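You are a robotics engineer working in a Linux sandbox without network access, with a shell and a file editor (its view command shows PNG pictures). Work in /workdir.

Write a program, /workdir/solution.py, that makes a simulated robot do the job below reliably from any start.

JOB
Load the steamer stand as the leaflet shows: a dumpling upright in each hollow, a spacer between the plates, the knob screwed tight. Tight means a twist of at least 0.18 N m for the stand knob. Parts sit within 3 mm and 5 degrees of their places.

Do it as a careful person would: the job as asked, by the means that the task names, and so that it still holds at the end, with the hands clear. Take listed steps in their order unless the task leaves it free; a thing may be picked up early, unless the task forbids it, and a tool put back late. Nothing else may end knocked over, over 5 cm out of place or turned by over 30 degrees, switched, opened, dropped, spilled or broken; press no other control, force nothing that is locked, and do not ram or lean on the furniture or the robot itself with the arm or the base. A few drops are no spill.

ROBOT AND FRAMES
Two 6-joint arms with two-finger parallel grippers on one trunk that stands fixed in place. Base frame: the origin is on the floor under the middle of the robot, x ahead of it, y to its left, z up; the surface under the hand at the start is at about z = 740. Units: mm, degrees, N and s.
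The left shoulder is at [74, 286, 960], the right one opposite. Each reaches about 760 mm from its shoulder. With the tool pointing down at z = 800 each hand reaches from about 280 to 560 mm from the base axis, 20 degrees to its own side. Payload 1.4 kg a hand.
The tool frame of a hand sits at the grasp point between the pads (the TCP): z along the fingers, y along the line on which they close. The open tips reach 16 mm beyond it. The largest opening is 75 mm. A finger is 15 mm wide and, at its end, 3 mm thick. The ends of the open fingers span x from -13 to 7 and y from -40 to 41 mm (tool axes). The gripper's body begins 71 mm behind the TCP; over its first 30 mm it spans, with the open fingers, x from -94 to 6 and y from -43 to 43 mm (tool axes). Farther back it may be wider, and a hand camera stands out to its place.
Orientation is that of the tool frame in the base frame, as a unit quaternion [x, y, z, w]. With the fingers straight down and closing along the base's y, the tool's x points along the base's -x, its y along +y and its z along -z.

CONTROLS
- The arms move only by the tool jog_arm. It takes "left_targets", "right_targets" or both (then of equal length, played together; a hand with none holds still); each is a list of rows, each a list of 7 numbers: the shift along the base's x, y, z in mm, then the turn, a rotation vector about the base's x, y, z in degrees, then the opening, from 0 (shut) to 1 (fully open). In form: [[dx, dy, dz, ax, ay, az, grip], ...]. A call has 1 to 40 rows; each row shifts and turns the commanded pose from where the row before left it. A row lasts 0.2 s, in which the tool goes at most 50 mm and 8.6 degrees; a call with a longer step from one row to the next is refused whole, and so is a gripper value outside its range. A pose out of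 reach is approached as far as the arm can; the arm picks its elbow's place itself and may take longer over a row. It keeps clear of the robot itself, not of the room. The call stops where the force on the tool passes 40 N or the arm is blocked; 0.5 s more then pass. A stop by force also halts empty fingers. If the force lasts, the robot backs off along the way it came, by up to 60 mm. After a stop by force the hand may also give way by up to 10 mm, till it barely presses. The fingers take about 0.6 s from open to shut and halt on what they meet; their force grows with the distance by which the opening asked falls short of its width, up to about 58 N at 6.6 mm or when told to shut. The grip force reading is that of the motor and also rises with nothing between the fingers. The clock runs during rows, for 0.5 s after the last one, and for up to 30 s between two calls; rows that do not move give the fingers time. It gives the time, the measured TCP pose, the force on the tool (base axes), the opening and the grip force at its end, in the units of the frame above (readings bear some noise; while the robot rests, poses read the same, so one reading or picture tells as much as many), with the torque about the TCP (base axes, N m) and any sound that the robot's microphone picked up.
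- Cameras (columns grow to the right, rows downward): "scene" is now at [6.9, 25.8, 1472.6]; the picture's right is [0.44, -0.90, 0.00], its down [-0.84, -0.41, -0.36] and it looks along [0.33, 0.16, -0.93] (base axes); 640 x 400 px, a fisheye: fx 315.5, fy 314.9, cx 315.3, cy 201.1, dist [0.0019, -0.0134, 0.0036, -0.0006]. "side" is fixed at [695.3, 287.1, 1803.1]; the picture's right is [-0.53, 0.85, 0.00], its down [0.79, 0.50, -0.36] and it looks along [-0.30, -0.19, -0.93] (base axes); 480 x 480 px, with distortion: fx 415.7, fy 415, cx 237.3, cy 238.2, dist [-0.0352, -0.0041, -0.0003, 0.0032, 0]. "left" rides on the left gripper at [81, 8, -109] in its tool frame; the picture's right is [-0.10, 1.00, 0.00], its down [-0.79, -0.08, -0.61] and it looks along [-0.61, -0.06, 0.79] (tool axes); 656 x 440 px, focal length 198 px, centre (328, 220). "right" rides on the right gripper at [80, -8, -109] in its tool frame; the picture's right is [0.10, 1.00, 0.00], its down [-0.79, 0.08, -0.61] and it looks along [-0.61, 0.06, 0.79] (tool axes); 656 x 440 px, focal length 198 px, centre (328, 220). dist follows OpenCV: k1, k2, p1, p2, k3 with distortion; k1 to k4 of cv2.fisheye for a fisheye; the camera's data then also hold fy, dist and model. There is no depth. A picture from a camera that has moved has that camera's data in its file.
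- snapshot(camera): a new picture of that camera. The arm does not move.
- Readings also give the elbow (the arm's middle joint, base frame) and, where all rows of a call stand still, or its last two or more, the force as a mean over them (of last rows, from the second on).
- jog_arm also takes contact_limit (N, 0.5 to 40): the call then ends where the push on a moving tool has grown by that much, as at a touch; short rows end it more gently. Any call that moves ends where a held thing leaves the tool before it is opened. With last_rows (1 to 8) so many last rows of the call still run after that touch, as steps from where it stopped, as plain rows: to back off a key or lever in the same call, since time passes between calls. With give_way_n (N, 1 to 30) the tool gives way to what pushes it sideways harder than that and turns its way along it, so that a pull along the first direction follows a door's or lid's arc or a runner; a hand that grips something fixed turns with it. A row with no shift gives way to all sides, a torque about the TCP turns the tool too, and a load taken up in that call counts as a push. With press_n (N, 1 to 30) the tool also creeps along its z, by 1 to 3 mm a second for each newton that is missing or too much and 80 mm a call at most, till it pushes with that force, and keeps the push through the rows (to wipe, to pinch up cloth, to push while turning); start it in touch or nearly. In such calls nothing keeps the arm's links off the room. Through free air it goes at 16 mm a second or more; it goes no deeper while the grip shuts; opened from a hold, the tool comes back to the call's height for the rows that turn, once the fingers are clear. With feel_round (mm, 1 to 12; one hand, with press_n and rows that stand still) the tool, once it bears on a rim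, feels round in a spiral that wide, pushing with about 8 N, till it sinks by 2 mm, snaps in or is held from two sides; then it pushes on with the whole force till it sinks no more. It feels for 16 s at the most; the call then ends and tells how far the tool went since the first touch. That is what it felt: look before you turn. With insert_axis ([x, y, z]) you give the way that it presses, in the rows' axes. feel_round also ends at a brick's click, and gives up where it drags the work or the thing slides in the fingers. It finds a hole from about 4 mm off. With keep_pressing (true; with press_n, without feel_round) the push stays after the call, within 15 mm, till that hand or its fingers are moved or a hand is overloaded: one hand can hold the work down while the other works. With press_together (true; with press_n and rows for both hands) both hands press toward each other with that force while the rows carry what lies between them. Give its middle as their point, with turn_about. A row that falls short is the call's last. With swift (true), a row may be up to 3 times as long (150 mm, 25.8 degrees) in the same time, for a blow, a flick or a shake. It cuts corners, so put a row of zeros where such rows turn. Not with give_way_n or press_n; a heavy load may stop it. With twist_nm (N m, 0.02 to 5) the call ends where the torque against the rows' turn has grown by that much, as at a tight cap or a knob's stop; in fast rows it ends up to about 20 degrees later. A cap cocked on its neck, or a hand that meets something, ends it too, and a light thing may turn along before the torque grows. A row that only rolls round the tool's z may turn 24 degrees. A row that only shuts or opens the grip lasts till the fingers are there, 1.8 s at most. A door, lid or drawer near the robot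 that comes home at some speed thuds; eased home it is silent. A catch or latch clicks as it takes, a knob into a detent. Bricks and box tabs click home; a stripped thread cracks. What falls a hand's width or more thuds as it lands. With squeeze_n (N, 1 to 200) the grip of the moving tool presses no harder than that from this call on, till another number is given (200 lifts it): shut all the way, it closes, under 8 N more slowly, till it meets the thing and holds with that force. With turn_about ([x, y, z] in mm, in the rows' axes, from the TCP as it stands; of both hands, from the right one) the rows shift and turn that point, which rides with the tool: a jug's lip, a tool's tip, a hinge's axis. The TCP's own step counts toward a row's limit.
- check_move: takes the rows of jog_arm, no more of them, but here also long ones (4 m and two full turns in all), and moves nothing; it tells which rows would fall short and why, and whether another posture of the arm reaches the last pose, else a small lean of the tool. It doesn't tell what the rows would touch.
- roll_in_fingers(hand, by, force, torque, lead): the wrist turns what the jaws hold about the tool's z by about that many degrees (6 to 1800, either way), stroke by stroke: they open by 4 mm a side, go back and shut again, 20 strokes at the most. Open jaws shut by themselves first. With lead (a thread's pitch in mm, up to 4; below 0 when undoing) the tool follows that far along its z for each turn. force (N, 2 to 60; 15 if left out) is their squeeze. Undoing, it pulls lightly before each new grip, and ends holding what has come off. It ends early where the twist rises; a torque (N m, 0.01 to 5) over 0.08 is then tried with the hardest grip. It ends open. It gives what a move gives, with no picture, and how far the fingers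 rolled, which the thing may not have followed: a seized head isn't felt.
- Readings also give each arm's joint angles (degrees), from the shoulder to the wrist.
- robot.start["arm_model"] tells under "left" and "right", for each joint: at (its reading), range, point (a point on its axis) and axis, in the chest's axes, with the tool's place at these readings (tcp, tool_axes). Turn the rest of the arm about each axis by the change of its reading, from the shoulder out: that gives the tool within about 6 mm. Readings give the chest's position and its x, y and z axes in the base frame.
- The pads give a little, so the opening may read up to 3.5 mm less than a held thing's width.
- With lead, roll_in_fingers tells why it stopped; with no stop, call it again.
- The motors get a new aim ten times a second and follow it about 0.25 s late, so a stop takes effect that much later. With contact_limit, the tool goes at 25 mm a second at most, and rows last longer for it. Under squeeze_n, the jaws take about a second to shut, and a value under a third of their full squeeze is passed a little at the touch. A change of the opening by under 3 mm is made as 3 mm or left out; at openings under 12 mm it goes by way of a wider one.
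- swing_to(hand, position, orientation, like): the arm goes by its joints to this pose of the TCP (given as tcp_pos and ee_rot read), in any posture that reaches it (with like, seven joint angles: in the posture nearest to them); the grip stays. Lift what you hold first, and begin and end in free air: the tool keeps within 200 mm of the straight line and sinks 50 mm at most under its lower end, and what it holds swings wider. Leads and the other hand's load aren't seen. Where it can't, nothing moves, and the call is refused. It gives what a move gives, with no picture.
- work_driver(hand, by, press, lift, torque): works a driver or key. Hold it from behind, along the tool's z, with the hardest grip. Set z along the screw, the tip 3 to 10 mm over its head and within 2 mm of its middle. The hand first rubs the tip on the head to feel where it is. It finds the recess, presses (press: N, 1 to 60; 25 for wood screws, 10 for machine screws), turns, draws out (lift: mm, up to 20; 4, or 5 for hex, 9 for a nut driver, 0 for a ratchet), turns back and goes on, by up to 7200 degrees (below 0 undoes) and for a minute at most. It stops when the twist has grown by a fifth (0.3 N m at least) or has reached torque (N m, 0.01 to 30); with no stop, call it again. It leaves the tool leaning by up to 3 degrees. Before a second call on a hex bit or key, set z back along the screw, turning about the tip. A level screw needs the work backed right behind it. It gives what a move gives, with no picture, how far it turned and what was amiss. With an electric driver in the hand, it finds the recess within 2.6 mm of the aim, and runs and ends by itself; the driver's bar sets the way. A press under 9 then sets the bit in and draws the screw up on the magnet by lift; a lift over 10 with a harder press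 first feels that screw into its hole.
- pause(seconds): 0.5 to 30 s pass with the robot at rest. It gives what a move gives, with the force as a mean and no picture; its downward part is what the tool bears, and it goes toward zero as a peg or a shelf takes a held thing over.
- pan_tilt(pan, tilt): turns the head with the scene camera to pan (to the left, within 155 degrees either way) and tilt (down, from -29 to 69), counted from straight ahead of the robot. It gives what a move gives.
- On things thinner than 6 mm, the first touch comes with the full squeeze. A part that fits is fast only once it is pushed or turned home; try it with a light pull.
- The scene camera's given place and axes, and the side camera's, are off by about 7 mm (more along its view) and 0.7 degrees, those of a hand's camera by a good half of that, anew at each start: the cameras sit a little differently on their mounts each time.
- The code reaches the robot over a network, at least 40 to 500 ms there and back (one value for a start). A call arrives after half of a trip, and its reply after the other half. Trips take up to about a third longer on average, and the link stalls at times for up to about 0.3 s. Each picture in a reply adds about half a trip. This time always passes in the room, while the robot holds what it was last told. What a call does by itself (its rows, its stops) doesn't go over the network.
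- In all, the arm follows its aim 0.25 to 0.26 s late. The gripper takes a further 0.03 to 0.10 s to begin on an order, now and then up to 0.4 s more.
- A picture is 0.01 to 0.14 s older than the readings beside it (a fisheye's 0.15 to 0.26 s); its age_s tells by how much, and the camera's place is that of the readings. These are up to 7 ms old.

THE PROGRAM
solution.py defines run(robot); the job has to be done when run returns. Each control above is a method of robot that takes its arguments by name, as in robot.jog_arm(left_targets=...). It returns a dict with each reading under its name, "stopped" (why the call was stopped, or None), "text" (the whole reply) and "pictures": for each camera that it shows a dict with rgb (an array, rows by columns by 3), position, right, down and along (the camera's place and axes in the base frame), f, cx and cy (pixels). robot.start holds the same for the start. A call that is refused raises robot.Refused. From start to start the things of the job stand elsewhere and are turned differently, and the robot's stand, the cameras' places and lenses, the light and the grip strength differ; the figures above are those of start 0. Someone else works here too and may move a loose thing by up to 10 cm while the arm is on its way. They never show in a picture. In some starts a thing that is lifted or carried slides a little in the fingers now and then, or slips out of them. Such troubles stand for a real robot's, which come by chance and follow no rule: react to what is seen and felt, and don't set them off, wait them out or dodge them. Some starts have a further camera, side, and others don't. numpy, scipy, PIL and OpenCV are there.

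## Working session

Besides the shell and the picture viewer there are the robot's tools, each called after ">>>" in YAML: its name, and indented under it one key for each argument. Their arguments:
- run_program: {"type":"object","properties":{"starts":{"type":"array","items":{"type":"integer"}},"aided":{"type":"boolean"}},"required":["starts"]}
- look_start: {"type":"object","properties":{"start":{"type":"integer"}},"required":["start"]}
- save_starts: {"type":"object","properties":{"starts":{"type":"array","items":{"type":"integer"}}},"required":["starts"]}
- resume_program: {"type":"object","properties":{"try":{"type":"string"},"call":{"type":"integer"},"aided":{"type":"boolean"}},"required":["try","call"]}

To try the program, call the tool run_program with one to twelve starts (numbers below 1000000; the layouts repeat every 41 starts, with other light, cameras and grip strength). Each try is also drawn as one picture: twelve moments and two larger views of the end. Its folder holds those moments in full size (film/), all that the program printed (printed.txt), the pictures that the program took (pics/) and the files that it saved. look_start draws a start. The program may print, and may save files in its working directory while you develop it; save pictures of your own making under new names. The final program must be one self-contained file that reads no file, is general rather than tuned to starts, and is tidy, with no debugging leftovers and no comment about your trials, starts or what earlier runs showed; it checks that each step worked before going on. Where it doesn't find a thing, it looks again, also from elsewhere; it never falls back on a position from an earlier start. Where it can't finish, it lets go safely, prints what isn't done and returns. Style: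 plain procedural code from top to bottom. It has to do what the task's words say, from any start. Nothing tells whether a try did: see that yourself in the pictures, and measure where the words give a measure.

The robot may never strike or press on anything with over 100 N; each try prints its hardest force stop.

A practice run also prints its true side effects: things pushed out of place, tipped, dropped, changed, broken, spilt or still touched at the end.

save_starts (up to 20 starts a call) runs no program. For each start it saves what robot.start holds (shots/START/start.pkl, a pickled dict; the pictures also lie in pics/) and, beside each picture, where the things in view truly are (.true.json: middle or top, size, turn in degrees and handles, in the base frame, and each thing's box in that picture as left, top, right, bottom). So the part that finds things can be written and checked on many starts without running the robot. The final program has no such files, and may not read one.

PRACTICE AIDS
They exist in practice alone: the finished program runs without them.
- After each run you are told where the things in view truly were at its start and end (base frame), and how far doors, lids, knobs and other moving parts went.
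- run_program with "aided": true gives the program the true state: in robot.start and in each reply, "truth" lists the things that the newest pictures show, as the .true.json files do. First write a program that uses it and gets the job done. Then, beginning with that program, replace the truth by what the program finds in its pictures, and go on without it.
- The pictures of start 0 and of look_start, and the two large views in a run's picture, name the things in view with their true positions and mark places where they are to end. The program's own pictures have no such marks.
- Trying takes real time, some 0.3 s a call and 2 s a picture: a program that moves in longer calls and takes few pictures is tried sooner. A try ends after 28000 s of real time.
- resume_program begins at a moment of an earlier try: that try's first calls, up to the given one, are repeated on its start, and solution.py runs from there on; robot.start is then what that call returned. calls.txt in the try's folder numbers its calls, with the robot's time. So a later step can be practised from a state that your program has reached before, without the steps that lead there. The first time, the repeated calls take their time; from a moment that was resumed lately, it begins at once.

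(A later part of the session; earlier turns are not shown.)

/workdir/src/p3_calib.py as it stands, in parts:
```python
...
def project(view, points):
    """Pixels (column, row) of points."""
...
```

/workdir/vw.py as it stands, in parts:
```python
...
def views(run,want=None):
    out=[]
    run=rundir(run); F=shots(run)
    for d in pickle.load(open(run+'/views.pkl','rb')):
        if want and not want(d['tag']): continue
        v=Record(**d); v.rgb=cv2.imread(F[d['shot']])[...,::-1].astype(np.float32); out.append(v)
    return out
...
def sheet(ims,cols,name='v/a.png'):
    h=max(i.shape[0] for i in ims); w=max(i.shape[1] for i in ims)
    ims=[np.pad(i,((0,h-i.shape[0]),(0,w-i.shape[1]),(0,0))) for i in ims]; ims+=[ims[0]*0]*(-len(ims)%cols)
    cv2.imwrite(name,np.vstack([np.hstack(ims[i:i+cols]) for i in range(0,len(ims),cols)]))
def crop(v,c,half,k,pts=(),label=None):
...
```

```bash
cd /workdir; cat src/p5_plan.py src/p6_skills.py
```

```text
# ---------------------------------------------------------------- keeping clear

def hand_points(arm, width):
    """Points on the gripper's surface, about a centimetre apart, in the tool's axes."""
    points = []
    for corners in hand_blocks(arm.side, width):
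        sizes = [length(corners[1, 1] - corners[1, 0]), length(corners[1, 3] - corners[1, 0]), length(corners[1, 0] - corners[0, 0])]
        shares = np.stack(np.meshgrid(*(np.linspace(0, 1, int(size / 11) + 2) for size in sizes)), -1).reshape(-1, 3)
        u, v, w = shares[(abs(shares - 0.5) == 0.5).any(1)].T[..., None]
        lower, upper = (c[0] + u * (c[1] - c[0]) + v * (c[3] - c[0]) for c in corners)
        points.append(lower + w * (upper - lower))
    return np.vstack(points)


def gaps_at(points, solids, floor):
    """Distances of points from these solids and the fixtures; the table and the plates count only where floor is set."""
    gaps = np.where(floor, np.minimum(points[..., 2] - TABLE, NEAR), NEAR)
    for distances, bottom, top in W.walls:
        off = abs(points[..., 2] - (bottom + top) / 2) - (top - bottom) / 2
        near = off < NEAR
        gaps[near] = np.minimum(gaps[near], np.maximum(plan_value(distances, points[near]), off[near]))
    for solid in with_rod(solids):
        half = RADIUS[solid.kind] + NEAR + HEIGHT[solid.kind] * length(solid.axes[:2, 2])
        near = (points[..., 2] < solid.place[2] + HEIGHT[solid.kind] + NEAR) & (floor | (solid.kind != "plate"))
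        near[near] = (abs(points[near][:, :2] - solid.place[:2]) < half).all(1)
        gaps[near] = np.minimum(gaps[near], surface_distance(solid, points[near]) - 1)
    return gaps


def clearance(arm, places, axes, width, solids, load=None, close=False):
    """For each pose, the joints' spare angle and the least gap to anything. In close work the fingertips may touch down."""
    q = motor_angles(arm, places, axes)
    spare, gaps = spare_angle(arm, q), np.zeros(len(places))
    good = spare > 0
    if good.any():
        body = hand_points(arm, width)
        if load:
            body = np.vstack([body, on_thing(load, surface_points(load.kind, 8 + int(RADIUS[load.kind] / 2)))])
        points = places[good, None] + body @ axes[good].transpose(0, 2, 1)
        gaps[good] = gaps_at(points, solids, np.broadcast_to(~(close & (body[:, 2] > -2)), points.shape[:2])).min(1)
        elbow, pitch, wrist = forward(arm, q[good] + arm.errors[0])[2]
        links = np.stack([elbow, (elbow + pitch) / 2, (elbow + 3 * pitch) / 4, pitch, wrist, 1.4 * wrist - 0.4 * pitch], 1)
        room = gaps_at(links[:, 1:] - 25 * UP, solids, np.ones((good.sum(), 5), bool)).min(1)
        gaps[good] = np.minimum(gaps[good], np.where(room < NEAR - 1, room - 20, NEAR))
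    return spare, gaps


def obstacles(but=None):
    held = [arm.load.thing for arm in W.arms.values() if arm.load]
    return [thing for thing in W.things if thing is not but and all(thing is not other for other in held)]


# ---------------------------------------------------------------- finding a way

def as_node(arm, place, axes):
    """A pose as bearing and distance from the arm's foot, height, heading counted from that bearing, and tilt."""
    way, heading = bearing(place - arm.foot), bearing(axes[:, 1]) - 90
    tilt = np.degrees(np.arctan2(axes[:, 2] @ toward(heading), -axes[2, 2]))
    return np.array([way, length((place - arm.foot)[:2]), place[2], wrap(heading - way), tilt])


def node_poses(arm, nodes):
    places = arm.foot * [1, 1, 0] + nodes[:, 1:2] * toward(nodes[:, 0]) + nodes[:, 2:3] * UP
    return places, attitude(nodes[:, 0] + nodes[:, 3], nodes[:, 4])


def find_way(arm, start, goal, margin):
    """A short chain of nodes that keeps a margin (less near its ends), with the gaps along it; or None."""
    scale, solids = np.array([7, 1, 1, 1.8, 2.5]), obstacles()

    def measure(nodes):
        return clearance(arm, *node_poses(arm, nodes), max(arm.opening, arm.width), solids, arm.load)

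    ends = np.array([start, goal])
    end_spare, end_gaps = measure(ends)

    def check(nodes):
        spare, gaps = measure(nodes)
        away = length((nodes[:, None] - ends) * scale)
        return (spare > min(2, end_spare.min() - 0.5)) & (gaps > np.minimum(margin, (end_gaps - 3 + 0.2 * away).min(1))), gaps

    low, high = ends.min(0), ends.max(0)
    scattered = W.random.uniform(np.minimum(low - [20, 0, 0, 25, 0], [999, 290, 999, 0, 99]),
                                 np.maximum(high + [20, 0, 0, 25, 0], [-999, 420, 1040, 0, -99]), (110, 5))
    beside = [end + [way, out, up, 0, 0] for end in ends for up in (25, 70, 130) for way, out in [(0, 0), (0, -60), (0, -130), (9, 0), (-9, 0)]]
    nodes = np.vstack([beside, scattered])
    nodes = np.vstack([ends, nodes[check(nodes)[0]]])
    costs, known = length((nodes[:, None] - nodes) * scale) + 25, {}
    for _ in range(250):
        total, before = dijkstra(costs, indices=0, return_predecessors=True)
        if not np.isfinite(total[1]):
            return None
        chain = [1]
        while chain[0]:
            chain.insert(0, before[chain[0]])
        for a, b in zip(chain, chain[1:]):
            if (a, b) not in known:
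                line = np.linspace(nodes[a], nodes[b], int(costs[a, b] / 11))[1:]
                good, gaps = check(line)
                known[a, b] = line, gaps
                if not good.all():
                    costs[a, b] = costs[b, a] = 0
                    break
        else:
            return [np.concatenate(part) for part in zip(*(known[edge] for edge in zip(chain, chain[1:])))]
    return None


def travel(arm, place, axes):
    """Go to a pose round everything, slowly where there is little room."""
    now = tool_pose(arm)
    start, goal = as_node(arm, *now), as_node(arm, place, axes)
    for margin in (26, 26, 16, 9):
        way = find_way(arm, start, goal, margin)
        if way is not None:
            break
    else:
        raise Trouble(f"no way for the {arm.name} arm to {np.round(place)}")
    nodes, gaps = way
    places, level = node_poses(arm, nodes)
    rolls = turn_of(np.array([now[1], axes]) @ node_poses(arm, np.array([start, goal]))[1].transpose(0, 2, 1))
    share = np.arange(1, len(nodes) + 1)[:, None] / len(nodes)
    pace = np.clip(minimum_filter1d(gaps, 5) / 40, 0.25, 1.0)
    follow(arm, through(arm, places, turn((1 - share) * rolls[0] + share * rolls[1]) @ level), pace)


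def park(arm):
    if abs(arm.q - PARKED).max() > 4:
        travel(arm, *true_pose(arm, PARKED))


def make_room_for(arm):
    for other in W.arms.values():
        if other is not arm:
            park(other)


# ---------------------------------------------------------------- choosing a hold

# How each part is held: the fingertips' height above its base, its width there, how much wider the
# jaws open, the squeeze in N, the tilts of the tool that may be used (the best first), and the cost
# of each step down that list.
HOLDS = {
    "stand": Record(tips=140, width=8, slack=28, squeeze=30, tilts=(20, 30, 40, 48), reluctance=0.5),
    "plate": Record(tips=15.5, width=24, slack=14, squeeze=40, tilts=(-13, -20, 0, 15, 30, 42), reluctance=0.4),
    "spacer": Record(tips=8, width=22, slack=14, squeeze=20, tilts=(0, -13, 15, 30, 42, 50, 54), reluctance=0.4),
    "knob": Record(tips=14, width=29, slack=14, squeeze=20, tilts=(0, 15, 30, 42, 50, 54), reluctance=0.4),
    "dumpling": Record(tips=12, width=38, slack=12, squeeze=3, tilts=(0, 12, -12, 24, -24, 35, 45), reluctance=0.6)}
HEADINGS = np.arange(-180, 180, 10.0)
HOVER = 45.0


def ideal_load(kind, tilt):
    """Where a part sits in the tool's axes when it is taken at this tilt."""
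    axes = attitude(0, tilt)
    anchor = np.array([0.5 + 6.5 * np.clip(tilt / 35, -1, 1), 0, 16])
    rise = -min((np.array([[-8, 0, 16], [7, 0, 16]]) - anchor) @ axes[2])
    return new_thing(kind, anchor - (HOLDS[kind].tips + rise) * axes[2], axes.T)


def tilt_of(load):
    return np.degrees(np.arctan2(-load.axes[0, 2], -load.axes[2, 2]))


def pose_for(load, base, heading):
    """The tool's pose that has its load upright on base, for any array of headings."""
    level = attitude(0, tilt_of(load))
    axes = about(2, heading) @ upright(level @ load.axes[:, 2]) @ level
    return base - axes @ load.place, axes


def heading_costs(arm, load, base, rise, slack, solids, headings=HEADINGS):
    """How awkward each heading is for going straight down onto base from so high; inf where it won't do."""
    places, axes = pose_for(load, base, headings)
    spare, gaps = np.full(len(headings), np.inf), np.full(len(headings), np.inf)
    for up in (rise, 0):
        spare = np.minimum(spare, spare_angle(arm, motor_angles(arm, places + up * UP, axes)))
    for up in np.linspace(0, rise, int(rise / 30) + 2):
        good = (spare > 1.5) & (gaps > 3)
        if good.any():
            found = clearance(arm, places[good] + up * UP, axes[good], HOLDS[load.kind].width + slack, solids, close=True)[1]
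            gaps[good] = np.minimum(gaps[good], found)
    costs = 25 / np.clip(spare, 1, 25) + 40 / np.clip(gaps, 1, 14) + abs(wrap(headings - bearing(base - arm.foot))) / 90
    return np.where((spare > 1.5) & (gaps > 3), costs, np.inf)


# ---------------------------------------------------------------- taking and putting

def in_tool(thing, tool):
    return new_thing(thing.kind, (thing.place - tool[0]) @ tool[1], tool[1].T @ thing.axes)


def in_room(load, tool):
    return new_thing(load.kind, tool[0] + tool[1] @ load.place, tool[1] @ load.axes)


def stack():
    return sorted((thing for thing in W.things if thing.done), key=lambda thing: thing.place[2])


def loose(kind):
    return [thing for thing in obstacles() if thing.kind == kind and not thing.done]


def plates_on():
    return [thing for thing in stack() if thing.kind == "plate"]


def seat():
    """Where the next part comes to rest on the rod."""
    return W.stand.place + UP * sum(HEIGHT[thing.kind] for thing in stack() if thing.kind != "dumpling")


def hollows(plate):
    return on_thing(plate, HOLLOW_RADIUS * toward(45 + 90.0 * np.arange(4)) + HOLLOW_FLOOR * UP)


def held_things(view):
    arm = W.arms.get(view.camera)
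    return [in_room(arm.load, view.tool)] if arm and arm.load else []


def spot(view, thing):
    """Refine where a loose, upright thing stands."""
    others = obstacles(thing) + held_things(view)
    found, seen, fits = fit_outline(view, thing, SLIDING, others)
    good = seen > 0.3 and fits > 0.6
    if thing.kind == "plate" and good:
        found, holes = fit_holes(view, found, SLIDING_AND_SPINNING, others)
        found, good = new_thing("plate", at_height(found.place, thing.place[2]), about(2, bearing(found.axes[:, 0]))), holes >= 8
    note("spot", thing.kind, found.place, found.place - thing.place, "%.2f %.2f" % (seen, fits), "doubt %.2f" % view.doubt)
    if not good:
        raise Trouble(f"the {thing.kind} is not where it was")
    thing.place, thing.axes = found.place, found.axes


def spot_stand(view):
    """Refine where the stand is, by its top plate once it has one. Says whether that worked."""
    before, plates = W.stand.place, plates_on()
    if plates:
        top = plates[-1]
        above = [thing for thing in with_rod(stack()) if thing.kind == "rod" or thing.place[2] > top.place[2]]
        found, holes = fit_holes(view, top, SLIDING_AND_SPINNING, above + held_things(view), yaws=np.arange(-20, 21.0))
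        good, spin = holes >= 7, bearing(found.axes[:, 0]) - bearing(top.axes[:, 0])
        note("stack", found.place - top.place, spin, holes, "doubt %.2f" % view.doubt)
    else:
        found, seen, fits = fit_outline(view, W.stand, SLIDING, obstacles(W.stand) + held_things(view))
        good, spin = seen > 0.45 and fits > 0.55, 0.0
        found = found if length(found.place - before) > 2.5 else W.stand
        note("stand", found.place - before, "%.2f %.2f" % (seen, fits), "doubt %.2f" % view.doubt)
    if good:
        for thing in stack():
            thing.place = at_height(found.place, before[2]) + about(2, spin) @ (thing.place - before)
            thing.axes = about(2, spin) @ thing.axes
    return good


def check_load(arm, view):
    """Measure how the part sits in the fingers."""
    load, held = arm.load, in_room(arm.load, view.tool)
    if not -10 < arm.width - HOLDS[load.kind].width < 4:
        raise Trouble(f"the {load.kind} has left the fingers")
    if load.kind == "plate":
        found, holes = fit_holes(view, held, 5 * np.eye(6), yaws=np.arange(-8, 9.0))
        found = in_tool(found, view.tool)
        note("in hand", holes, found.place - load.place, turn_of(found.axes @ load.axes.T))
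        if holes < 8:
            raise Trouble("the plate has shifted in the fingers")
        load.place, load.axes = found.place, found.axes
    elif load.kind != "stand":
        axes = view.tool[1]
        found, seen, fits = fit_outline(view, held, np.c_[2 * axes.T, np.zeros((3, 3))])
        note("in hand", in_tool(found, view.tool).place - load.place, "%.2f %.2f" % (seen, fits), arm.width)


def take(arm, thing, load, heading):
    hold = HOLDS[thing.kind]
    make_room_for(arm)
    jaws(arm, hold.width + hold.slack)
    place, axes = pose_for(load, thing.place, heading)
    travel(arm, place + HOVER * UP, axes)
    spot(look(arm), thing)
    place, axes = pose_for(load, thing.place, heading)
    come_down(arm, place, axes, (2.5, 2.2), load.place)
    jaws(arm, 0, hold.squeeze)
    note("width", arm.width)
    view = look(arm)
    arm.load = in_tool(thing, view.tool)
    note("grip", arm.load.place - load.place)
    arm.load.place[1], arm.load.thing = load.place[1], thing
    check_load(arm, view)
    glide(arm, place + 40 * UP, axes, 0.3)
    check_load(arm, look(arm))


def let_go(arm, base, rise):
    thing, hold = arm.load.thing, HOLDS[arm.load.kind]
    place, axes = tool_pose(arm)
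    thing.place, thing.axes = base, about(2, bearing((axes @ arm.load.axes)[:, 0]))
    jaws(arm, hold.width + hold.slack / 2)
    arm.load = None
    look(arm)
    glide(arm, place + rise * UP, axes, 0.3)
    return thing


def put_down(arm, base, heading):
    """Stand the part on the table or the leaf."""
    place, axes = pose_for(arm.load, base, heading)
    travel(arm, place + 35 * UP, axes)
    check_load(arm, look(arm))
    glide(arm, *pose_for(arm.load, base + 8 * UP, heading))
    touch_down(arm, *pose_for(arm.load, base, heading))
    thing = let_go(arm, base, HOVER)
    spot(look(arm), thing)


def look_at_stand(arm, place, axes):
    """Find the stand from beside a pose over it, where the load does not hide it."""
    target = on_thing(plates_on()[-1], STEAM_HOLES) if plates_on() else on_thing(W.stand, CLOUDS["stand"][:72:3])
    offsets = [[way, out, 0, 0, tilt] for way in range(-32, 33, 8) for out in (0, -70, 50) for tilt in (0, 15)]
    places, attitudes = node_poses(arm, as_node(arm, place, axes) + offsets)
    spare, gaps = clearance(arm, places, attitudes, arm.width, obstacles(), arm.load)
    options = []
    for n in np.flatnonzero((spare > 3) & (gaps > 12)):
        view = Record(**{**vars(arm.view), "tool": (places[n], attitudes[n]), "width": arm.width})
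        view.place, view.axes = lens_pose(arm, arm.errors, *view.tool)
        share = sample(in_sight(view, held_things(view)), project(view, target)[None], 0).mean()
        detour = length(places[n] - place) + length(places[n] - tool_pose(arm)[0])
        options.append((0.5 * detour + 3 * offsets[n][4] - 700 * min(share, 0.85), n))
    for _, n in sorted(options)[:7:3]:
        travel(arm, places[n], attitudes[n])
        view = look(arm)
        check_load(arm, view)
        if spot_stand(view):
            return
    raise Trouble("the stand is not where it was")


def rod_top():
    return W.stand.place + HEIGHT["rod"] * UP


def thread_on(arm, heading, yaw=None):
    """Lower a plate or spacer down the rod."""
    def pose(base):
        if yaw is None:
            return pose_for(arm.load, base, heading)
        axes = pose_for(arm.load, base, heading)[1]
        return pose_for(arm.load, base, heading + wrap(yaw - bearing((axes @ arm.load.axes)[:, 0]), 90))

    look_at_stand(arm, *pose(rod_top() + 22 * UP))
    travel(arm, *pose(rod_top() + 22 * UP))
    check_load(arm, look(arm))
    come_down(arm, *pose(rod_top() + 5 * UP), (1.2, 4), arm.load.place)
    glide(arm, *pose(rod_top() - 12 * UP), 0.1, False)
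    note("entered", miss_of(arm, *pose(rod_top() - 12 * UP)), arm.force)
    check_load(arm, look(arm))
    base = seat()
    glide(arm, *pose(base + 6 * UP), 0.25, False)
    touch_down(arm, *pose(base))
    thing = let_go(arm, base, max(HOVER, rod_top()[2] + 20 - tool_pose(arm)[0][2]))
    thing.done = True
    spot_stand(look(arm))


def nest(arm, number, heading):
    """Set a dumpling into a hollow of the top plate."""
    def pose(up):
        return pose_for(arm.load, hollows(plates_on()[-1])[number] + up * UP, heading)

    travel(arm, *pose(HOVER))
    view = look(arm)
    check_load(arm, view)
    if not spot_stand(view):
        raise Trouble("the stand is not where it was")
    come_down(arm, *pose(2.0), (1.4, 1.8), arm.load.place)
    look(arm)
    thing = let_go(arm, hollows(plates_on()[-1])[number], HOVER)
    thing.done = True
    spot_stand(look(arm))
```

```bash
cd /workdir; cat src/p7_job.py src/dev.py ex6.py ex4.py off.py build.sh vw.py
```

```text
# ---------------------------------------------------------------- planning a transfer

def ways_to_put(kind, base, rise):
    """Every arm and hold that can lower such a part onto base, with the cost of each heading."""
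    ways = []
    for arm in W.arms.values():
        for rank, tilt in enumerate(HOLDS[kind].tilts):
            load = ideal_load(kind, tilt)
            costs = heading_costs(arm, load, base, rise, HOLDS[kind].slack / 2, obstacles()) + HOLDS[kind].reluctance * rank
            if np.isfinite(costs.min()):
                ways.append(Record(arm=arm, tilt=tilt, load=load, costs=costs))
    return ways


def best_transfer(thing, ways, yaw=None):
    """The cheapest way that can also pick the thing up, with the headings for both ends; or None."""
    best = None
    for way in sorted(ways, key=lambda way: way.costs.min()):
        if best and way.costs.min() + 3.8 > best.cost:
            break
        spin = 0 if yaw is None else wrap(yaw - bearing(thing.axes[:, 0]), 90)
        picks = heading_costs(way.arm, way.load, thing.place, HOVER, HOLDS[thing.kind].slack, obstacles(thing), HEADINGS - spin)
        total = picks[:, None] + way.costs + abs(wrap(HEADINGS[:, None] - HEADINGS)) / 400
        if yaw is not None:
            total[(HEADINGS[:, None] - HEADINGS) % 90 != 0] = np.inf
        pick, put = np.unravel_index(np.argmin(total), total.shape)
        if np.isfinite(total.min()) and (best is None or total.min() < best.cost):
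            best = Record(**vars(way), cost=total.min(), thing=thing, pick=HEADINGS[pick] - spin, put=HEADINGS[put])
    return best


def reach_costs(arm, load, bases):
    """How awkward it is for the joints alone to take a part from each of these places."""
    headings = bearing(bases - arm.foot)[:, None] + np.arange(-90, 91, 30)
    places, axes = pose_for(load, bases[:, None], headings)
    spare = np.minimum(*(spare_angle(arm, motor_angles(arm, places + up * UP, axes)) for up in (0, HOVER))).max(1)
    return np.where(spare > 3, 60 / np.clip(spare, 3, 25), np.inf)


def free_places(thing, margin):
    """Where a part could be stood with this much room round it; dumplings stay on the leaf."""
    places = PLAN[::4, ::4].reshape(-1, 3)
    room = plan_value(W.room_on_leaf if thing.kind == "dumpling" else W.room_on_table, places)
    for other in obstacles(thing):
        wide = RADIUS["plate" if other.kind == "stand" else other.kind]
        room = np.minimum(room, length((places - other.place)[:, :2]) - wide)
    return places[room > RADIUS["plate" if thing.kind == "stand" else thing.kind] + margin] + 4 * UP * (thing.kind == "dumpling")


def shift_thing(thing, places, wishes):
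    """Move a loose part to one of these places; wishes gives the cost of each."""
    options = []
    for arm in W.arms.values():
        for rank, tilt in enumerate(HOLDS[thing.kind].tilts):
            load = ideal_load(thing.kind, tilt)
            picks = heading_costs(arm, load, thing.place, HOVER, HOLDS[thing.kind].slack, obstacles(thing))
            if np.isfinite(picks.min()):
                costs = wishes + reach_costs(arm, load, places) + picks.min() + 0.3 * HOLDS[thing.kind].reluctance * rank
                options += [(costs[n], arm, load, HEADINGS[np.argmin(picks)], places[n]) for n in np.argsort(costs)[:12] if np.isfinite(costs[n])]
    best = None
    for cost, arm, load, pick, place in sorted(options, key=lambda option: option[0]):
        if best and cost + 3.8 > best[0]:
            break
        puts = heading_costs(arm, load, place, HOVER, HOLDS[thing.kind].slack, obstacles(thing))
        if np.isfinite(puts.min()) and (best is None or cost + puts.min() < best[0]):
            best = cost + puts.min(), arm, load, pick, place, HEADINGS[np.argmin(puts)]
    if best is None:
        raise Trouble(f"neither arm can move the {thing.kind}")
    _, arm, load, pick, place, put = best
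    note("SHIFT", thing.kind, thing.place, "->", place, arm.name, "tilt %.0f" % tilt_of(load), pick, put, "cost %.1f" % best[0])
    take(arm, thing, load, pick)
    put_down(arm, place, put)


def bring_nearer(thing, ways):
    """Stand a part where one of these ways can pick it up."""
    places = free_places(thing, 20)
    places = places[length(places - thing.place) > 30]
    wishes = np.min([np.minimum(reach_costs(way.arm, way.load, places), length(places - way.arm.foot) / 10) + way.costs.min() for way in ways], 0)
    shift_thing(thing, places, wishes + length(places - thing.place) / 300 + 0.8 * ~np.isin(places.view("f8,f8,f8"), free_places(thing, 45).view("f8,f8,f8")).ravel())


def fetch(kind, ways, yaw=None):
    """Pick up the handiest part of a kind, after bringing one within reach if need be. Returns the plan."""
    if not ways:
        raise Trouble(f"neither arm can put the {kind} in its place")
    for _ in range(4):
        things = sorted(loose(kind), key=lambda thing: length(thing.place - W.stand.place))
        plans = [plan for plan in (best_transfer(thing, ways, yaw) for thing in things[:4]) if plan]
        plan = min(plans, key=lambda plan: plan.cost + things.index(plan.thing) / 2, default=None)
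        if plan and plan.cost < min(way.costs.min() for way in ways) + 16:
            note("FETCH", kind, plan.thing.place, plan.arm.name, "tilt", plan.tilt, plan.pick, plan.put, "cost %.1f" % plan.cost)
            take(plan.arm, plan.thing, plan.load, plan.pick)
            return plan
        bring_nearer(things[0], ways)
    raise Trouble(f"no {kind} could be brought within reach")


# ---------------------------------------------------------------- the job

def stand_cost(places):
    near, far = np.sort([length((places - arm.foot)[..., :2]) for arm in W.arms.values()], 0)
    return np.maximum(near - 375, 0) / 5 + np.maximum(310 - near, 0) / 5 + np.maximum(far - 400, 0) / 40


def place_stand():
    places = free_places(W.stand, 14)
    wishes = stand_cost(places) + length(places - W.stand.place) / 100 + 2 * ~np.isin(places.view("f8,f8,f8"), free_places(W.stand, 30).view("f8,f8,f8")).ravel()
    if stand_cost(W.stand.place) > wishes.min() + 2:
        shift_thing(W.stand, places, wishes)
    W.stand.done = True


def add_plate():
    arm = min(W.arms.values(), key=lambda arm: length(W.stand.place - arm.foot))
    yaw = bearing(plates_on()[0].axes[:, 0] if plates_on() else W.stand.place - arm.foot)
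    plan = fetch("plate", ways_to_put("plate", seat(), (rod_top() - seat())[2] + 22), yaw)
    thread_on(plan.arm, plan.put, yaw)


def add_spacer():
    plan = fetch("spacer", ways_to_put("spacer", seat(), (rod_top() - seat())[2] + 22))
    thread_on(plan.arm, plan.put)


def add_dumpling():
    bases = hollows(plates_on()[-1])
    number = next(n for n in range(4) if all(length(thing.place - bases[n]) > 10 for thing in stack()))
    plan = fetch("dumpling", ways_to_put("dumpling", bases[number], HOVER))
    nest(plan.arm, number, plan.put)


def survey():
    view = head_view()
    map_fixtures(view)
    W.things = [thing for kind in ("stand", "plate", "spacer", "knob", "dumpling") for thing in find_standing(view, kind, (500, 100), 600)]
    W.stand = W.things[0]


LEVEL = [add_plate] + 4 * [add_dumpling]
STEPS = [place_stand] + LEVEL + [add_spacer] + LEVEL + [add_spacer] + LEVEL


def work():
    while W.step < len(STEPS):
        checkpoint()
        STEPS[W.step]()
        W.step += 1
    checkpoint()


# ---- development only
import pickle as _pk, time as _tm, traceback as _tb
np.set_printoptions(precision=2, suppress=True, linewidth=170)
CALLS = []; VIEWS = []
class Proxy:
    def __init__(s, robot):
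        s.r = robot; s.start = robot.start; s.Refused = robot.Refused; s.truth = {}; s.n = 0; s.base = 0; s.shots = 0; s.time = 0; s.last = robot.start
        CALLS.append(('start', {}, robot.start))
    def __getattr__(s, name):
        def call(**kw):
            s.n += 1
            try: r = getattr(s.r, name)(**kw)
            except s.Refused as e:
                CALLS.append((name, {**kw, 'why': str(e)}, 'refused')); print('   [%d] refused %s' % (s.n, e)); raise
            s.time = r.get('time', s.time); s.last = r
            for p in (r.get('pictures') or {}).values(): p['shot'] = s.shots; s.shots += 1
            rr = dict(r)
            if rr.get('pictures'):
                rr['pictures'] = {c: {**p, 'rgb': None} for c, p in rr['pictures'].items()}
            CALLS.append((name, kw, rr))
            extra = [l for l in r['text'].split('\n') if not l.startswith(('left_', 'right_', 'chest', 'head', 'time', 'taken', 'left joints', 'right joints'))]
            if extra: print('   [%d] %s' % (s.n, ' / '.join(extra)[:400]))
            return r
        return call
def tag(view, name):
    VIEWS.append(dict(tag=name, call=W.robot.n, camera=view.camera, place=view.place, axes=view.axes, focal=view.focal, centre=view.centre,
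        lens={k: v for k, v in view.lens.items() if k != 'rgb'}, shot=view.lens['shot'],
        tool=view_tool_pose(W.arms[view.camera], view) if view.camera in HANDS else None, width=getattr(view, 'width', None)))
    return view
def say(*a):
    print('[%d %.0fs]' % (W.robot.n, W.robot.time), *a)
def truth(name):
    return [np.array(t['centre']) for t in W.robot.start.get('truth', []) if t['name'] == name]
def dev_run(robot, body):
    t = _tm.time(); c = _tm.process_time()
    try: body(Proxy(robot))
    except Exception: print(_tb.format_exc()[-900:])
    finally:
        if type(robot).__name__ != 'Replay':
            _pk.dump(CALLS, open('calls.pkl', 'wb')); _pk.dump(VIEWS, open('views.pkl', 'wb'))
        print('real %.0f cpu %.0f' % (_tm.time() - t, _tm.process_time() - c))
_look = look
def look(arm):
    import inspect
    return tag(_look(arm), inspect.stack()[1].function)
note = say
def miss_of(arm, place, axes):
    p, a = tool_pose(arm); return np.r_[p - place, turn_of(a @ axes.T)]
class _P(_pk.Pickler):
    def persistent_id(s, o): return 'R' if o is Record else None
    def reducer_override(s, o):
        if isinstance(o, Record): return (Record, (), vars(o))
        return NotImplemented
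class _U(_pk.Unpickler):
    def persistent_load(s, i): return Record
def checkpoint():
    if type(W.robot.r).__name__ == 'Replay': return
    d = {k: v for k, v in vars(W).items() if k != 'robot'}; d['map_looks'] = d['map_looks'].astype(np.uint8)
    with open('state_%02d_%d.pkl' % (W.step, W.robot.n + W.robot.base), 'wb') as f: _P(f, 4).dump(d)
    say('== step', W.step)
def load_state(robot, path):
    vars(W).update(_U(open(path, 'rb')).load()); W.robot = robot; W.map_looks = W.map_looks.astype(np.float32)
    if robot is not None: robot.base = int(path.split('_')[-1][:-4])
STATE='/workdir/runs/016_start0/state_18_461.pkl'
def stroke_range(arm,load):
    way=bearing(W.stand.place-arm.foot); H=way+np.arange(-120,121,5.)
    ok=np.minimum(*(spare_angle(arm,motor_angles(arm,*pose_for(load,b,H))) for b in (rod_top()+5*UP,seat())))>4
    runs=np.split(np.arange(len(H)),np.flatnonzero(np.diff(ok))+1); run=max((r for r in runs if ok[r[0]]),key=len,default=None)
    return (H[run[-1]],H[run[0]]) if run is not None else (0,0)
def body(robot):
    load_state(robot,STATE)
    for t in (0,8,15,30): print(t,{n:np.round(stroke_range(a,ideal_load('knob',t))) for n,a in W.arms.items()})
    load=ideal_load('knob',8)
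    arm=max(W.arms.values(),key=lambda a:np.subtract(*stroke_range(a,load))); hi,lo=stroke_range(arm,load); hi-=5
    for k in range(3):
        try: fetch('knob',[Record(arm=arm,tilt=8,load=load,costs=np.zeros(36))]); break
        except Trouble as e:
            say(e); kn=loose('knob')[0]; kn.place=find_standing(arm.view,'knob',kn.place,130)[0].place
    look_at_stand(arm,*pose_for(arm.load,rod_top()+22*UP,hi)); travel(arm,*pose_for(arm.load,rod_top()+22*UP,hi)); check_load(arm,look(arm))
    come_down(arm,*pose_for(arm.load,rod_top()+5*UP,hi),(1.0,4),arm.load.place); checkpoint()
    def state(m):
        k=in_room(arm.load,tool_pose(arm)); say(m,k.place-rod_top(),'F',arm.force,'T',arm.torque,'lag6 %.2f'%(arm.aim-arm.q)[5],'w',arm.width)
    state('over')
    for z in (0,-3,-6,-9,-12):
        glide(arm,*pose_for(arm.load,rod_top()+z*UP,hi),.1,False); state('z %d'%z)
        if arm.force[2]>3: break
    look(arm); z=in_room(arm.load,tool_pose(arm)).place[2]-rod_top()[2]
    for n in range(7):
        for h in np.linspace(hi,lo,3)[1:]:
            glide(arm,*pose_for(arm.load,rod_top()+(z-3)*UP,h),1.0,False); state('stroke %d %d'%(n,h))
        z=in_room(arm.load,tool_pose(arm)).place[2]-rod_top()[2]
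        jaws(arm,42); look(arm)
        for h in np.linspace(lo,hi,3)[1:]: glide(arm,*pose_for(arm.load,rod_top()+z*UP,h),1.3)
        look(arm); jaws(arm,0,20); state('regrip')
    checkpoint()
STATE='/workdir/runs/015_start0/state_02_93.pkl'
def body(robot):
    load_state(robot,STATE); work()
"""offline planner test: python3 off.py STATE.pkl ... (perfect motion, no vision)"""
import sys,glob,time,traceback
src=''.join(open(f).read() for f in sorted(glob.glob('/workdir/src/p*.py')))+open('/workdir/src/dev.py').read()
exec(compile(src,'solution.py','exec'))
QUIET='-q' in sys.argv
def note(*a):
    if a[0] in ('SHIFT',) or (a[0] in ('FETCH','SCREW') and not QUIET): print('  ',W.step,*a)
def checkpoint(): pass
ROWS=[0]
def send(arm,aims,**o):
    ROWS[0]+=len(aims)+2.5
    arm.aim=np.array(aims[-1]); arm.q=arm.aim.copy(); arm.width=arm.opening; arm.force=np.zeros(3)
def trailing(arm,q,way): return 1e-6*np.asarray(way,float)+0*q
def learn_trailing(*a): pass
def come_down(arm,place,axes,*a): glide(arm,place+14*UP,axes); glide(arm,place,axes,.15); return np.zeros(3)
_jaws=jaws
def jaws(arm,opening,squeeze=None):
    arm.opening=opening; arm.width=opening or HOLDS[KIND[0]].width; ROWS[0]+=7; return arm.width
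KIND=[None]
_take=take
def take(arm,thing,*a): KIND[0]=thing.kind; return _take(arm,thing,*a)
def look(arm):
    v=Record(camera=arm.name,rgb=np.zeros((440,656,3),'f4'),lens={},focal=np.array([198.,198]),centre=np.array([327.5,219.5]),tool=tool_pose(arm),width=arm.width,doubt=0)
    v.place,v.axes=lens_pose(arm,arm.errors,*v.tool); arm.view=v; return v
def spot(*a): pass
def spot_stand(*a): return True
def check_load(*a): pass
if __name__=='__main__':
  for f in [a for a in sys.argv[1:] if a[0]!='-']:
    load_state(None,f); t=time.time(); ROWS[0]=0
    print(f,'stand',W.stand.place[:2].round())
    try: work()
    except Trouble as e: print('   TROUBLE',W.step,e)
    print('   cpu %.0f, motion %.0f s'%(time.time()-t,ROWS[0]/5))
#!/bin/bash
# ./build.sh            -> final program; ./build.sh FILE -> dev build with FILE as main (defines body(robot))
cd /workdir
if [ -z "$1" ]; then cat src/p*.py > solution.py
else (cat src/p*.py src/dev.py $1; echo; echo "def run(robot): dev_run(robot, body)") > solution.py; fi
python3 -c "import ast;ast.parse(open('solution.py').read())" && wc -l solution.py
import pickle,glob,cv2,numpy as np,sys
exec(''.join(open(f).read() for f in sorted(glob.glob('/workdir/src/p*.py'))))
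np.set_printoptions(precision=2,suppress=True,linewidth=170)
W.arms={'left':Record(side=1,foot=np.array([60,300,960.])),'right':Record(side=-1,foot=np.array([60,-300,960.]))}; W.tray=None
def rundir(run): return glob.glob(f'/workdir/runs/{run}*')[0]
def shots(run):
    num=lambda f:int(f.split('/')[-1].split('_')[0]); F=sorted(glob.glob(run+'/pics/*.png'),key=num)
    n=sum(len(r.get('pictures') or {}) for k,_,r in pickle.load(open(run+'/calls.pkl','rb'))[1:] if r!='refused')
    return F[len(F)-n:]
def calls(run): return pickle.load(open(rundir(run)+'/calls.pkl','rb'))
def views(run,want=None):
    out=[]
    run=rundir(run); F=shots(run)
    for d in pickle.load(open(run+'/views.pkl','rb')):
        if want and not want(d['tag']): continue
        v=Record(**d); v.rgb=cv2.imread(F[d['shot']])[...,::-1].astype(np.float32); out.append(v)
    return out
def bgr(a,gamma=.8): return np.ascontiguousarray((255*(np.clip(np.nan_to_num(a),0,255)/255)**gamma).astype(np.uint8)[...,::-1])
def sheet(ims,cols,name='v/a.png'):
    h=max(i.shape[0] for i in ims); w=max(i.shape[1] for i in ims)
    ims=[np.pad(i,((0,h-i.shape[0]),(0,w-i.shape[1]),(0,0))) for i in ims]; ims+=[ims[0]*0]*(-len(ims)%cols)
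    cv2.imwrite(name,np.vstack([np.hstack(ims[i:i+cols]) for i in range(0,len(ims),cols)]))
def crop(v,c,half,k,pts=(),label=None):
    c=np.round(c); t=(np.arange(2*half*k)+.5)/k-half
    s=-1 if v.camera!='scene' else 1
    px=np.dstack(np.meshgrid(c[0]+s*t,c[1]+s*t)).astype('f4')
    im=bgr(cv2.remap(v.rgb,px[...,0],px[...,1],cv2.INTER_CUBIC))
    for n,P in enumerate(pts):
        for p in np.reshape(P,(-1,2)):
            if np.isfinite(p).all(): cv2.circle(im,tuple(np.clip(np.round((s*(p-c)+half)*k-.5),-99,9999).astype(int).tolist()),1,[(0,255,0),(255,128,0),(0,255,255),(255,0,255)][n%4],-1)
    cv2.putText(im,label if label is not None else f'{v.tag} {v.call}',(3,13),0,.45,(255,255,0))
    return im
def side(v,c,half,z0,z1,k,label=None,ticks=10):
    """picture resampled on the vertical plane through c facing the camera; k px per mm"""
    d=unit((np.array([c[0],c[1],0])-v.place)*[1,1,0]); r=np.array([d[1],-d[0],0])
    u,z=np.meshgrid(np.arange(-half*k,half*k+1)/k,z1-np.arange(0,(z1-z0)*k+1)/k)
    px=project(v,np.array([c[0],c[1],0])+u[...,None]*r+z[...,None]*UP).astype('f4')
    im=bgr(cv2.remap(v.rgb,px[...,0],px[...,1],cv2.INTER_CUBIC))
    for zz in range(int(np.ceil(z0/ticks)*ticks),int(z1)+1,ticks):
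        y=int(round((z1-zz)*k)); cv2.line(im,(0,y),(8,y),(0,255,0)); cv2.putText(im,str(zz),(9,y+4),0,.35,(0,255,0))
    for uu in range(-int(half//5*5),int(half)+1,5):
        x=int(round((uu+half)*k)); cv2.line(im,(x,im.shape[0]-1),(x,im.shape[0]-(16 if uu==0 else 9 if uu%10==0 else 5)),(0,255,255))
    cv2.putText(im,label if label is not None else f'{v.tag} {v.call}',(40,13),0,.45,(255,255,0))
    return im
def top(v,c,half,k,label=None,pts=()):
    g=level_grid(c,half,1/k,c[2]); px=project(v,g).astype('f4')
    im=bgr(cv2.remap(v.rgb,px[...,0],px[...,1],cv2.INTER_CUBIC))
    for n,P in enumerate(pts):
        for p in np.reshape(P,(-1,np.shape(P)[-1])):
            cv2.circle(im,(int(round((p[0]-c[0]+half)*k)),int(round((p[1]-c[1]+half)*k))),1,[(0,255,0),(255,128,0),(0,255,255),(255,0,255)][n%4],-1)
    cv2.putText(im,label if label is not None else f'{v.tag} {v.call}',(3,13),0,.45,(255,255,0))
    return im
def tri(obs):
    A=np.zeros((3,3));b=np.zeros(3)
    for v,px in obs:
        d=rays(v,px); M=np.eye(3)-np.outer(d,d); A+=M; b+=M@v.place
    p=np.linalg.solve(A,b); return p,[project(v,p)-px for v,px in obs]
def plot(pts,title='',w=260,h=300):
    """pts: (x,y,colour index,filled)"""
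    im=np.full((h,w,3),255,np.uint8)
    if not len(pts): return im
    P=np.array(pts,float); lo,hi=P[:,:2].min(0),P[:,:2].max(0); pad=(hi-lo)*.06+1e-3; lo-=pad; hi+=pad
    f=lambda x,y:(int(34+(x-lo[0])/(hi[0]-lo[0])*(w-38)),int(h-16-(y-lo[1])/(hi[1]-lo[1])*(h-32)))
    for k in (0,1):
        st=min(s for s in (.01,.02,.05,.1,.2,.5,1,2,5,10,20,50,100,200,500) if (hi[k]-lo[k])/s<(5.5,9)[k])
        for t in np.arange(np.ceil(lo[k]/st)*st,hi[k],st):
            a,b=(f(t,lo[1]),f(t,hi[1])) if k==0 else (f(lo[0],t),f(hi[0],t)); cv2.line(im,a,b,(215,)*3)
            cv2.putText(im,'%g'%round(t,3),(a[0]-10,h-3) if k==0 else (0,a[1]+4),0,.35,(0,0,0))
    for x,y,c,fill in P: cv2.circle(im,f(x,y),3 if fill else 2,[(0,0,255),(255,0,0),(0,150,0),(0,0,0),(200,0,200),(0,160,220)][int(c)%6],-1 if fill else 1)
    cv2.putText(im,title,(40,12),0,.45,(0,0,0)); return im

def show(v,things,half=60,k=3,label=None):
    P=[project(v,outline(v,t)[0]) for t in things]+[project(v,on_thing(t,STEAM_HOLES)) for t in things if t.kind=='plate']
    return crop(v,project(v,on_thing(things[0],HEIGHT[things[0].kind]/2*UP)),half,k,P,label)
```

```bash
cd /workdir; ls runs/020_start0 runs/020_start0/film; cat runs/020_start0/printed.txt | cut -c1-200 | tail -60; python3 -c "
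from vw import *
V=views('020'); print([(v.tag,v.call) for v in V])
sheet([crop(v,project(v,v.tool[0]),70,2) for v in V[-18:]],6)
"
```

```text
runs/020_start0:
calls.pkl
calls.txt
film
film.png
pics
printed.txt
solution.py
state_18_505.pkl
state_18_577.pkl
views.pkl

runs/020_start0/film:
00_882s.png
01_930s.png
02_930s.png
03_981s.png
04_981s.png
05_1033s.png
06_1033s.png
07_1092s.png
08_1092s.png
09_1149s.png
10_1149s.png
11_1157s.png
0 {'left': array([  69., -166.]), 'right': array([173., -62.])}
8 {'left': array([  69., -161.]), 'right': array([168., -57.])}
15 {'left': array([  64., -156.]), 'right': array([168., -57.])}
30 {'left': array([  49., -136.]), 'right': array([148., -42.])}
[0 0s] SHIFT knob [ 628.81 -273.19  740.  ] -> [478.  96. 740.] right tilt 30 0.0 60.0 cost 14.3
[3 890s] spot knob [ 629.99 -274.07  740.  ] [ 1.18 -0.88  0.  ] 1.00 1.00 doubt 0.14
[5 895s] down [-4.12 -1.16 -3.13] [-3.4 -0.1  0.3]
[7 898s] down [-0.31 -0.   -0.45] [-3.3 -0.1 -0.1]
[10 900s] width 29.9
[11 900s] grip [ 0.96 -0.73  0.45]
[11 900s] in hand [ 0.25 -0.24  0.06] 0.53 1.00 29.9
[13 903s] in hand [-0.19  0.18  0.71] 0.54 1.00 29.9
[15 908s] in hand [-1.01  0.14  2.33] 0.56 1.00 29.9
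[17 912s] touch [ 0.12  0.9   0.45  0.24 -0.05  0.04] [ 0.3 -0.7  0.4]
[21 916s] spot knob [478.23  96.77 740.  ] [0.23 0.77 0.  ] 1.00 0.96 doubt 0.20
[21 916s] FETCH knob [478.23  96.77 740.  ] left tilt 8 -30.0 -30.0 cost 3.9
[25 930s] spot knob [478.23  96.77 740.  ] [0. 0. 0.] 1.00 0.00 doubt 0.17
[25 930s] the knob is not where it was
[25 930s] FETCH knob [465.49  15.17 740.  ] left tilt 8 -60.0 -60.0 cost 4.8
[28 936s] spot knob [466.02  14.88 740.  ] [ 0.53 -0.29  0.  ] 1.00 0.93 doubt 0.20
[30 941s] down [ 0.84 -1.14  1.46] [-2.7  1.9  0.3]
[33 944s] width 29.9
[34 944s] grip [-0.81  0.09 -0.59]
[34 944s] in hand [ 2.35  0.1  -3.91] 0.49 0.83 29.9
[36 946s] in hand [ 1.05  0.02 -2.33] 0.49 0.97 29.9
[38 956s] in hand [ 2.31 -0.08 -4.28] 0.49 0.91 29.9
[38 956s] stack [ 0.01 -0.02  0.28] -0.004678858384348672 24 doubt 0.28
[40 959s] in hand [ 0.34  0.02 -1.46] 0.49 0.57 29.9
[42 964s] down [-0.03  1.07 -0.31] [ 1.8 -1.3  0.6]
[44 968s] down [-0.16  0.67 -0.08] [ 1.4 -1.2  0.3]
[44 968s] == step 18
[44 968s] over [ 0.16 -0.67  5.08] F [ 1.4 -1.2  0.3] T [0.04 0.   0.06] lag6 -0.67 w 29.9
[45 969s] z 0 [ 0.14  0.19 -0.91] F [ 1.9 -0.7  1. ] T [-0.01  0.02 -0.02] lag6 0.52 w 29.9
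[46 971s] z -3 [ 0.33 -0.72 -3.25] F [ 2.4 -0.3  0.6] T [-0.02  0.03  0.  ] lag6 0.19 w 29.9
[47 972s] z -6 [ 0.78 -0.94 -4.23] F [ 1.5 -0.9  0.1] T [-0.01  0.03  0.04] lag6 -0.21 w 29.9
[48 973s] z -9 [-0.02 -1.01 -6.74] F [ 0.9 -0.4  2.9] T [0.06 0.04 0.03] lag6 -0.14 w 29.9
[49 974s] z -12 [ 0.61 -0.53 -7.13] F [ 1.4 -0.7  7.6] T [0.06 0.   0.03] lag6 -0.02 w 29.9
[51 981s] stroke 0 -48 [-0.93 -0.89 -6.55] F [-1.7 -0.8  3.6] T [ 0.12 -0.02  0.04] lag6 -1.26 w 29.9
[52 987s] stroke 0 -160 [ 1.92  1.5  -7.04] F [ 0.6 -2.7  2.2] T [0.17 0.22 0.05] lag6 -0.60 w 29.9
[59 1001s] regrip [ 1.56  1.08 -6.51] F [-0.2 -0.4 -0.4] T [0.01 0.04 0.03] lag6 -0.44 w 30.3
[60 1007s] stroke 1 -48 [ 2.12 -1.01 -6.9 ] F [ 0.6 -0.2  4. ] T [0.01 0.17 0.04] lag6 -1.16 w 30.3
[61 1013s] stroke 1 -160 [ 1.52  1.66 -7.25] F [ 2.2 -1.5  1.7] T [0.03 0.14 0.06] lag6 -0.91 w 30.3
[69 1027s] regrip [ 1.3   1.09 -8.29] F [ 0.2 -0.3 -0.1] T [ 0.01 -0.01  0.  ] lag6 -0.37 w 29.9
[70 1033s] stroke 2 -48 [ 1.72 -0.84 -8.48] F [ 0.7 -1.3  4.5] T [0.09 0.04 0.04] lag6 -0.89 w 29.9
[71 1039s] stroke 2 -160 [ 1.77  1.97 -8.84] F [ 1.8 -0.1  0.7] T [-0.04  0.07  0.08] lag6 -1.10 w 29.9
[79 1054s] regrip [  1.24   1.46 -10.1 ] F [0.7 0.3 0.5] T [ 0.03  0.02 -0.02] lag6 -0.48 w 30.3
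[80 1060s] stroke 3 -48 [  1.76  -1.63 -10.54] F [0.1 0.7 1.3] T [0.01 0.08 0.05] lag6 -0.99 w 30.3
[81 1066s] stroke 3 -160 [  0.51   1.26 -11.31] F [ 0.8 -1.   0.8] T [-0.12 -0.03  0.04] lag6 -0.87 w 30.3
[89 1080s] regrip [  2.01   2.24 -13.19] F [ 0.2 -0.6  0.3] T [-0.01  0.01  0.02] lag6 -0.21 w 29.6
[90 1086s] stroke 4 -48 [  2.4   -1.69 -13.22] F [ 0.7 -1.2  2.5] T [0.11 0.05 0.05] lag6 -1.03 w 29.6
[91 1092s] stroke 4 -160 [  0.27   1.08 -13.78] F [ 0.3 -1.8  2.4] T [0.   0.12 0.07] lag6 -1.04 w 29.6
[98 1105s] regrip [  0.96   0.17 -16.28] F [ 0.4  0.1 -0.2] T [ 0.02 -0.01 -0.02] lag6 0.03 w 30.3
[99 1111s] stroke 5 -48 [  1.22  -0.19 -16.46] F [ 1.2 -1.5  1.4] T [ 0.06 -0.04  0.02] lag6 -0.94 w 30.3
[100 1117s] stroke 5 -160 [  2.19   1.79 -16.82] F [ 1.6 -2.3  2. ] T [-0.03  0.03  0.02] lag6 -0.72 w 30.3
[107 1131s] regrip [  0.6   -0.06 -20.35] F [-1.   0.3  0.4] T [-0.01 -0.03  0.02] lag6 -0.26 w 29.6
[108 1137s] stroke 6 -48 [  0.01  -0.51 -20.42] F [-0.1 -0.5  1.1] T [ 0.1  -0.11  0.05] lag6 -0.93 w 29.6
[109 1143s] stroke 6 -160 [  1.5    1.53 -21.11] F [ 0.6 -1.1  0.2] T [-0.14 -0.06  0.08] lag6 -1.15 w 29.6
[116 1157s] regrip [  0.84  -0.32 -24.6 ] F [0.3 0.4 0.4] T [0.06 0.12 0.04] lag6 -0.16 w 29.9
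[116 1157s] == step 18
real 161 cpu 21
[('take', 3), ('take', 11), ('take', 13), ('put_down', 15), ('let_go', 19), ('put_down', 21), ('take', 25), ('take', 28), ('take', 34), ('take', 36), ('look_at_stand', 38), ('body', 40), ('body', 50), ('body', 54), ('body', 57), ('body', 63), ('body', 66), ('body', 73), ('body', 76), ('body', 83), ('body', 86), ('body', 93), ('body', 96), ('body', 102), ('body', 105), ('body', 111), ('body', 114)]
```

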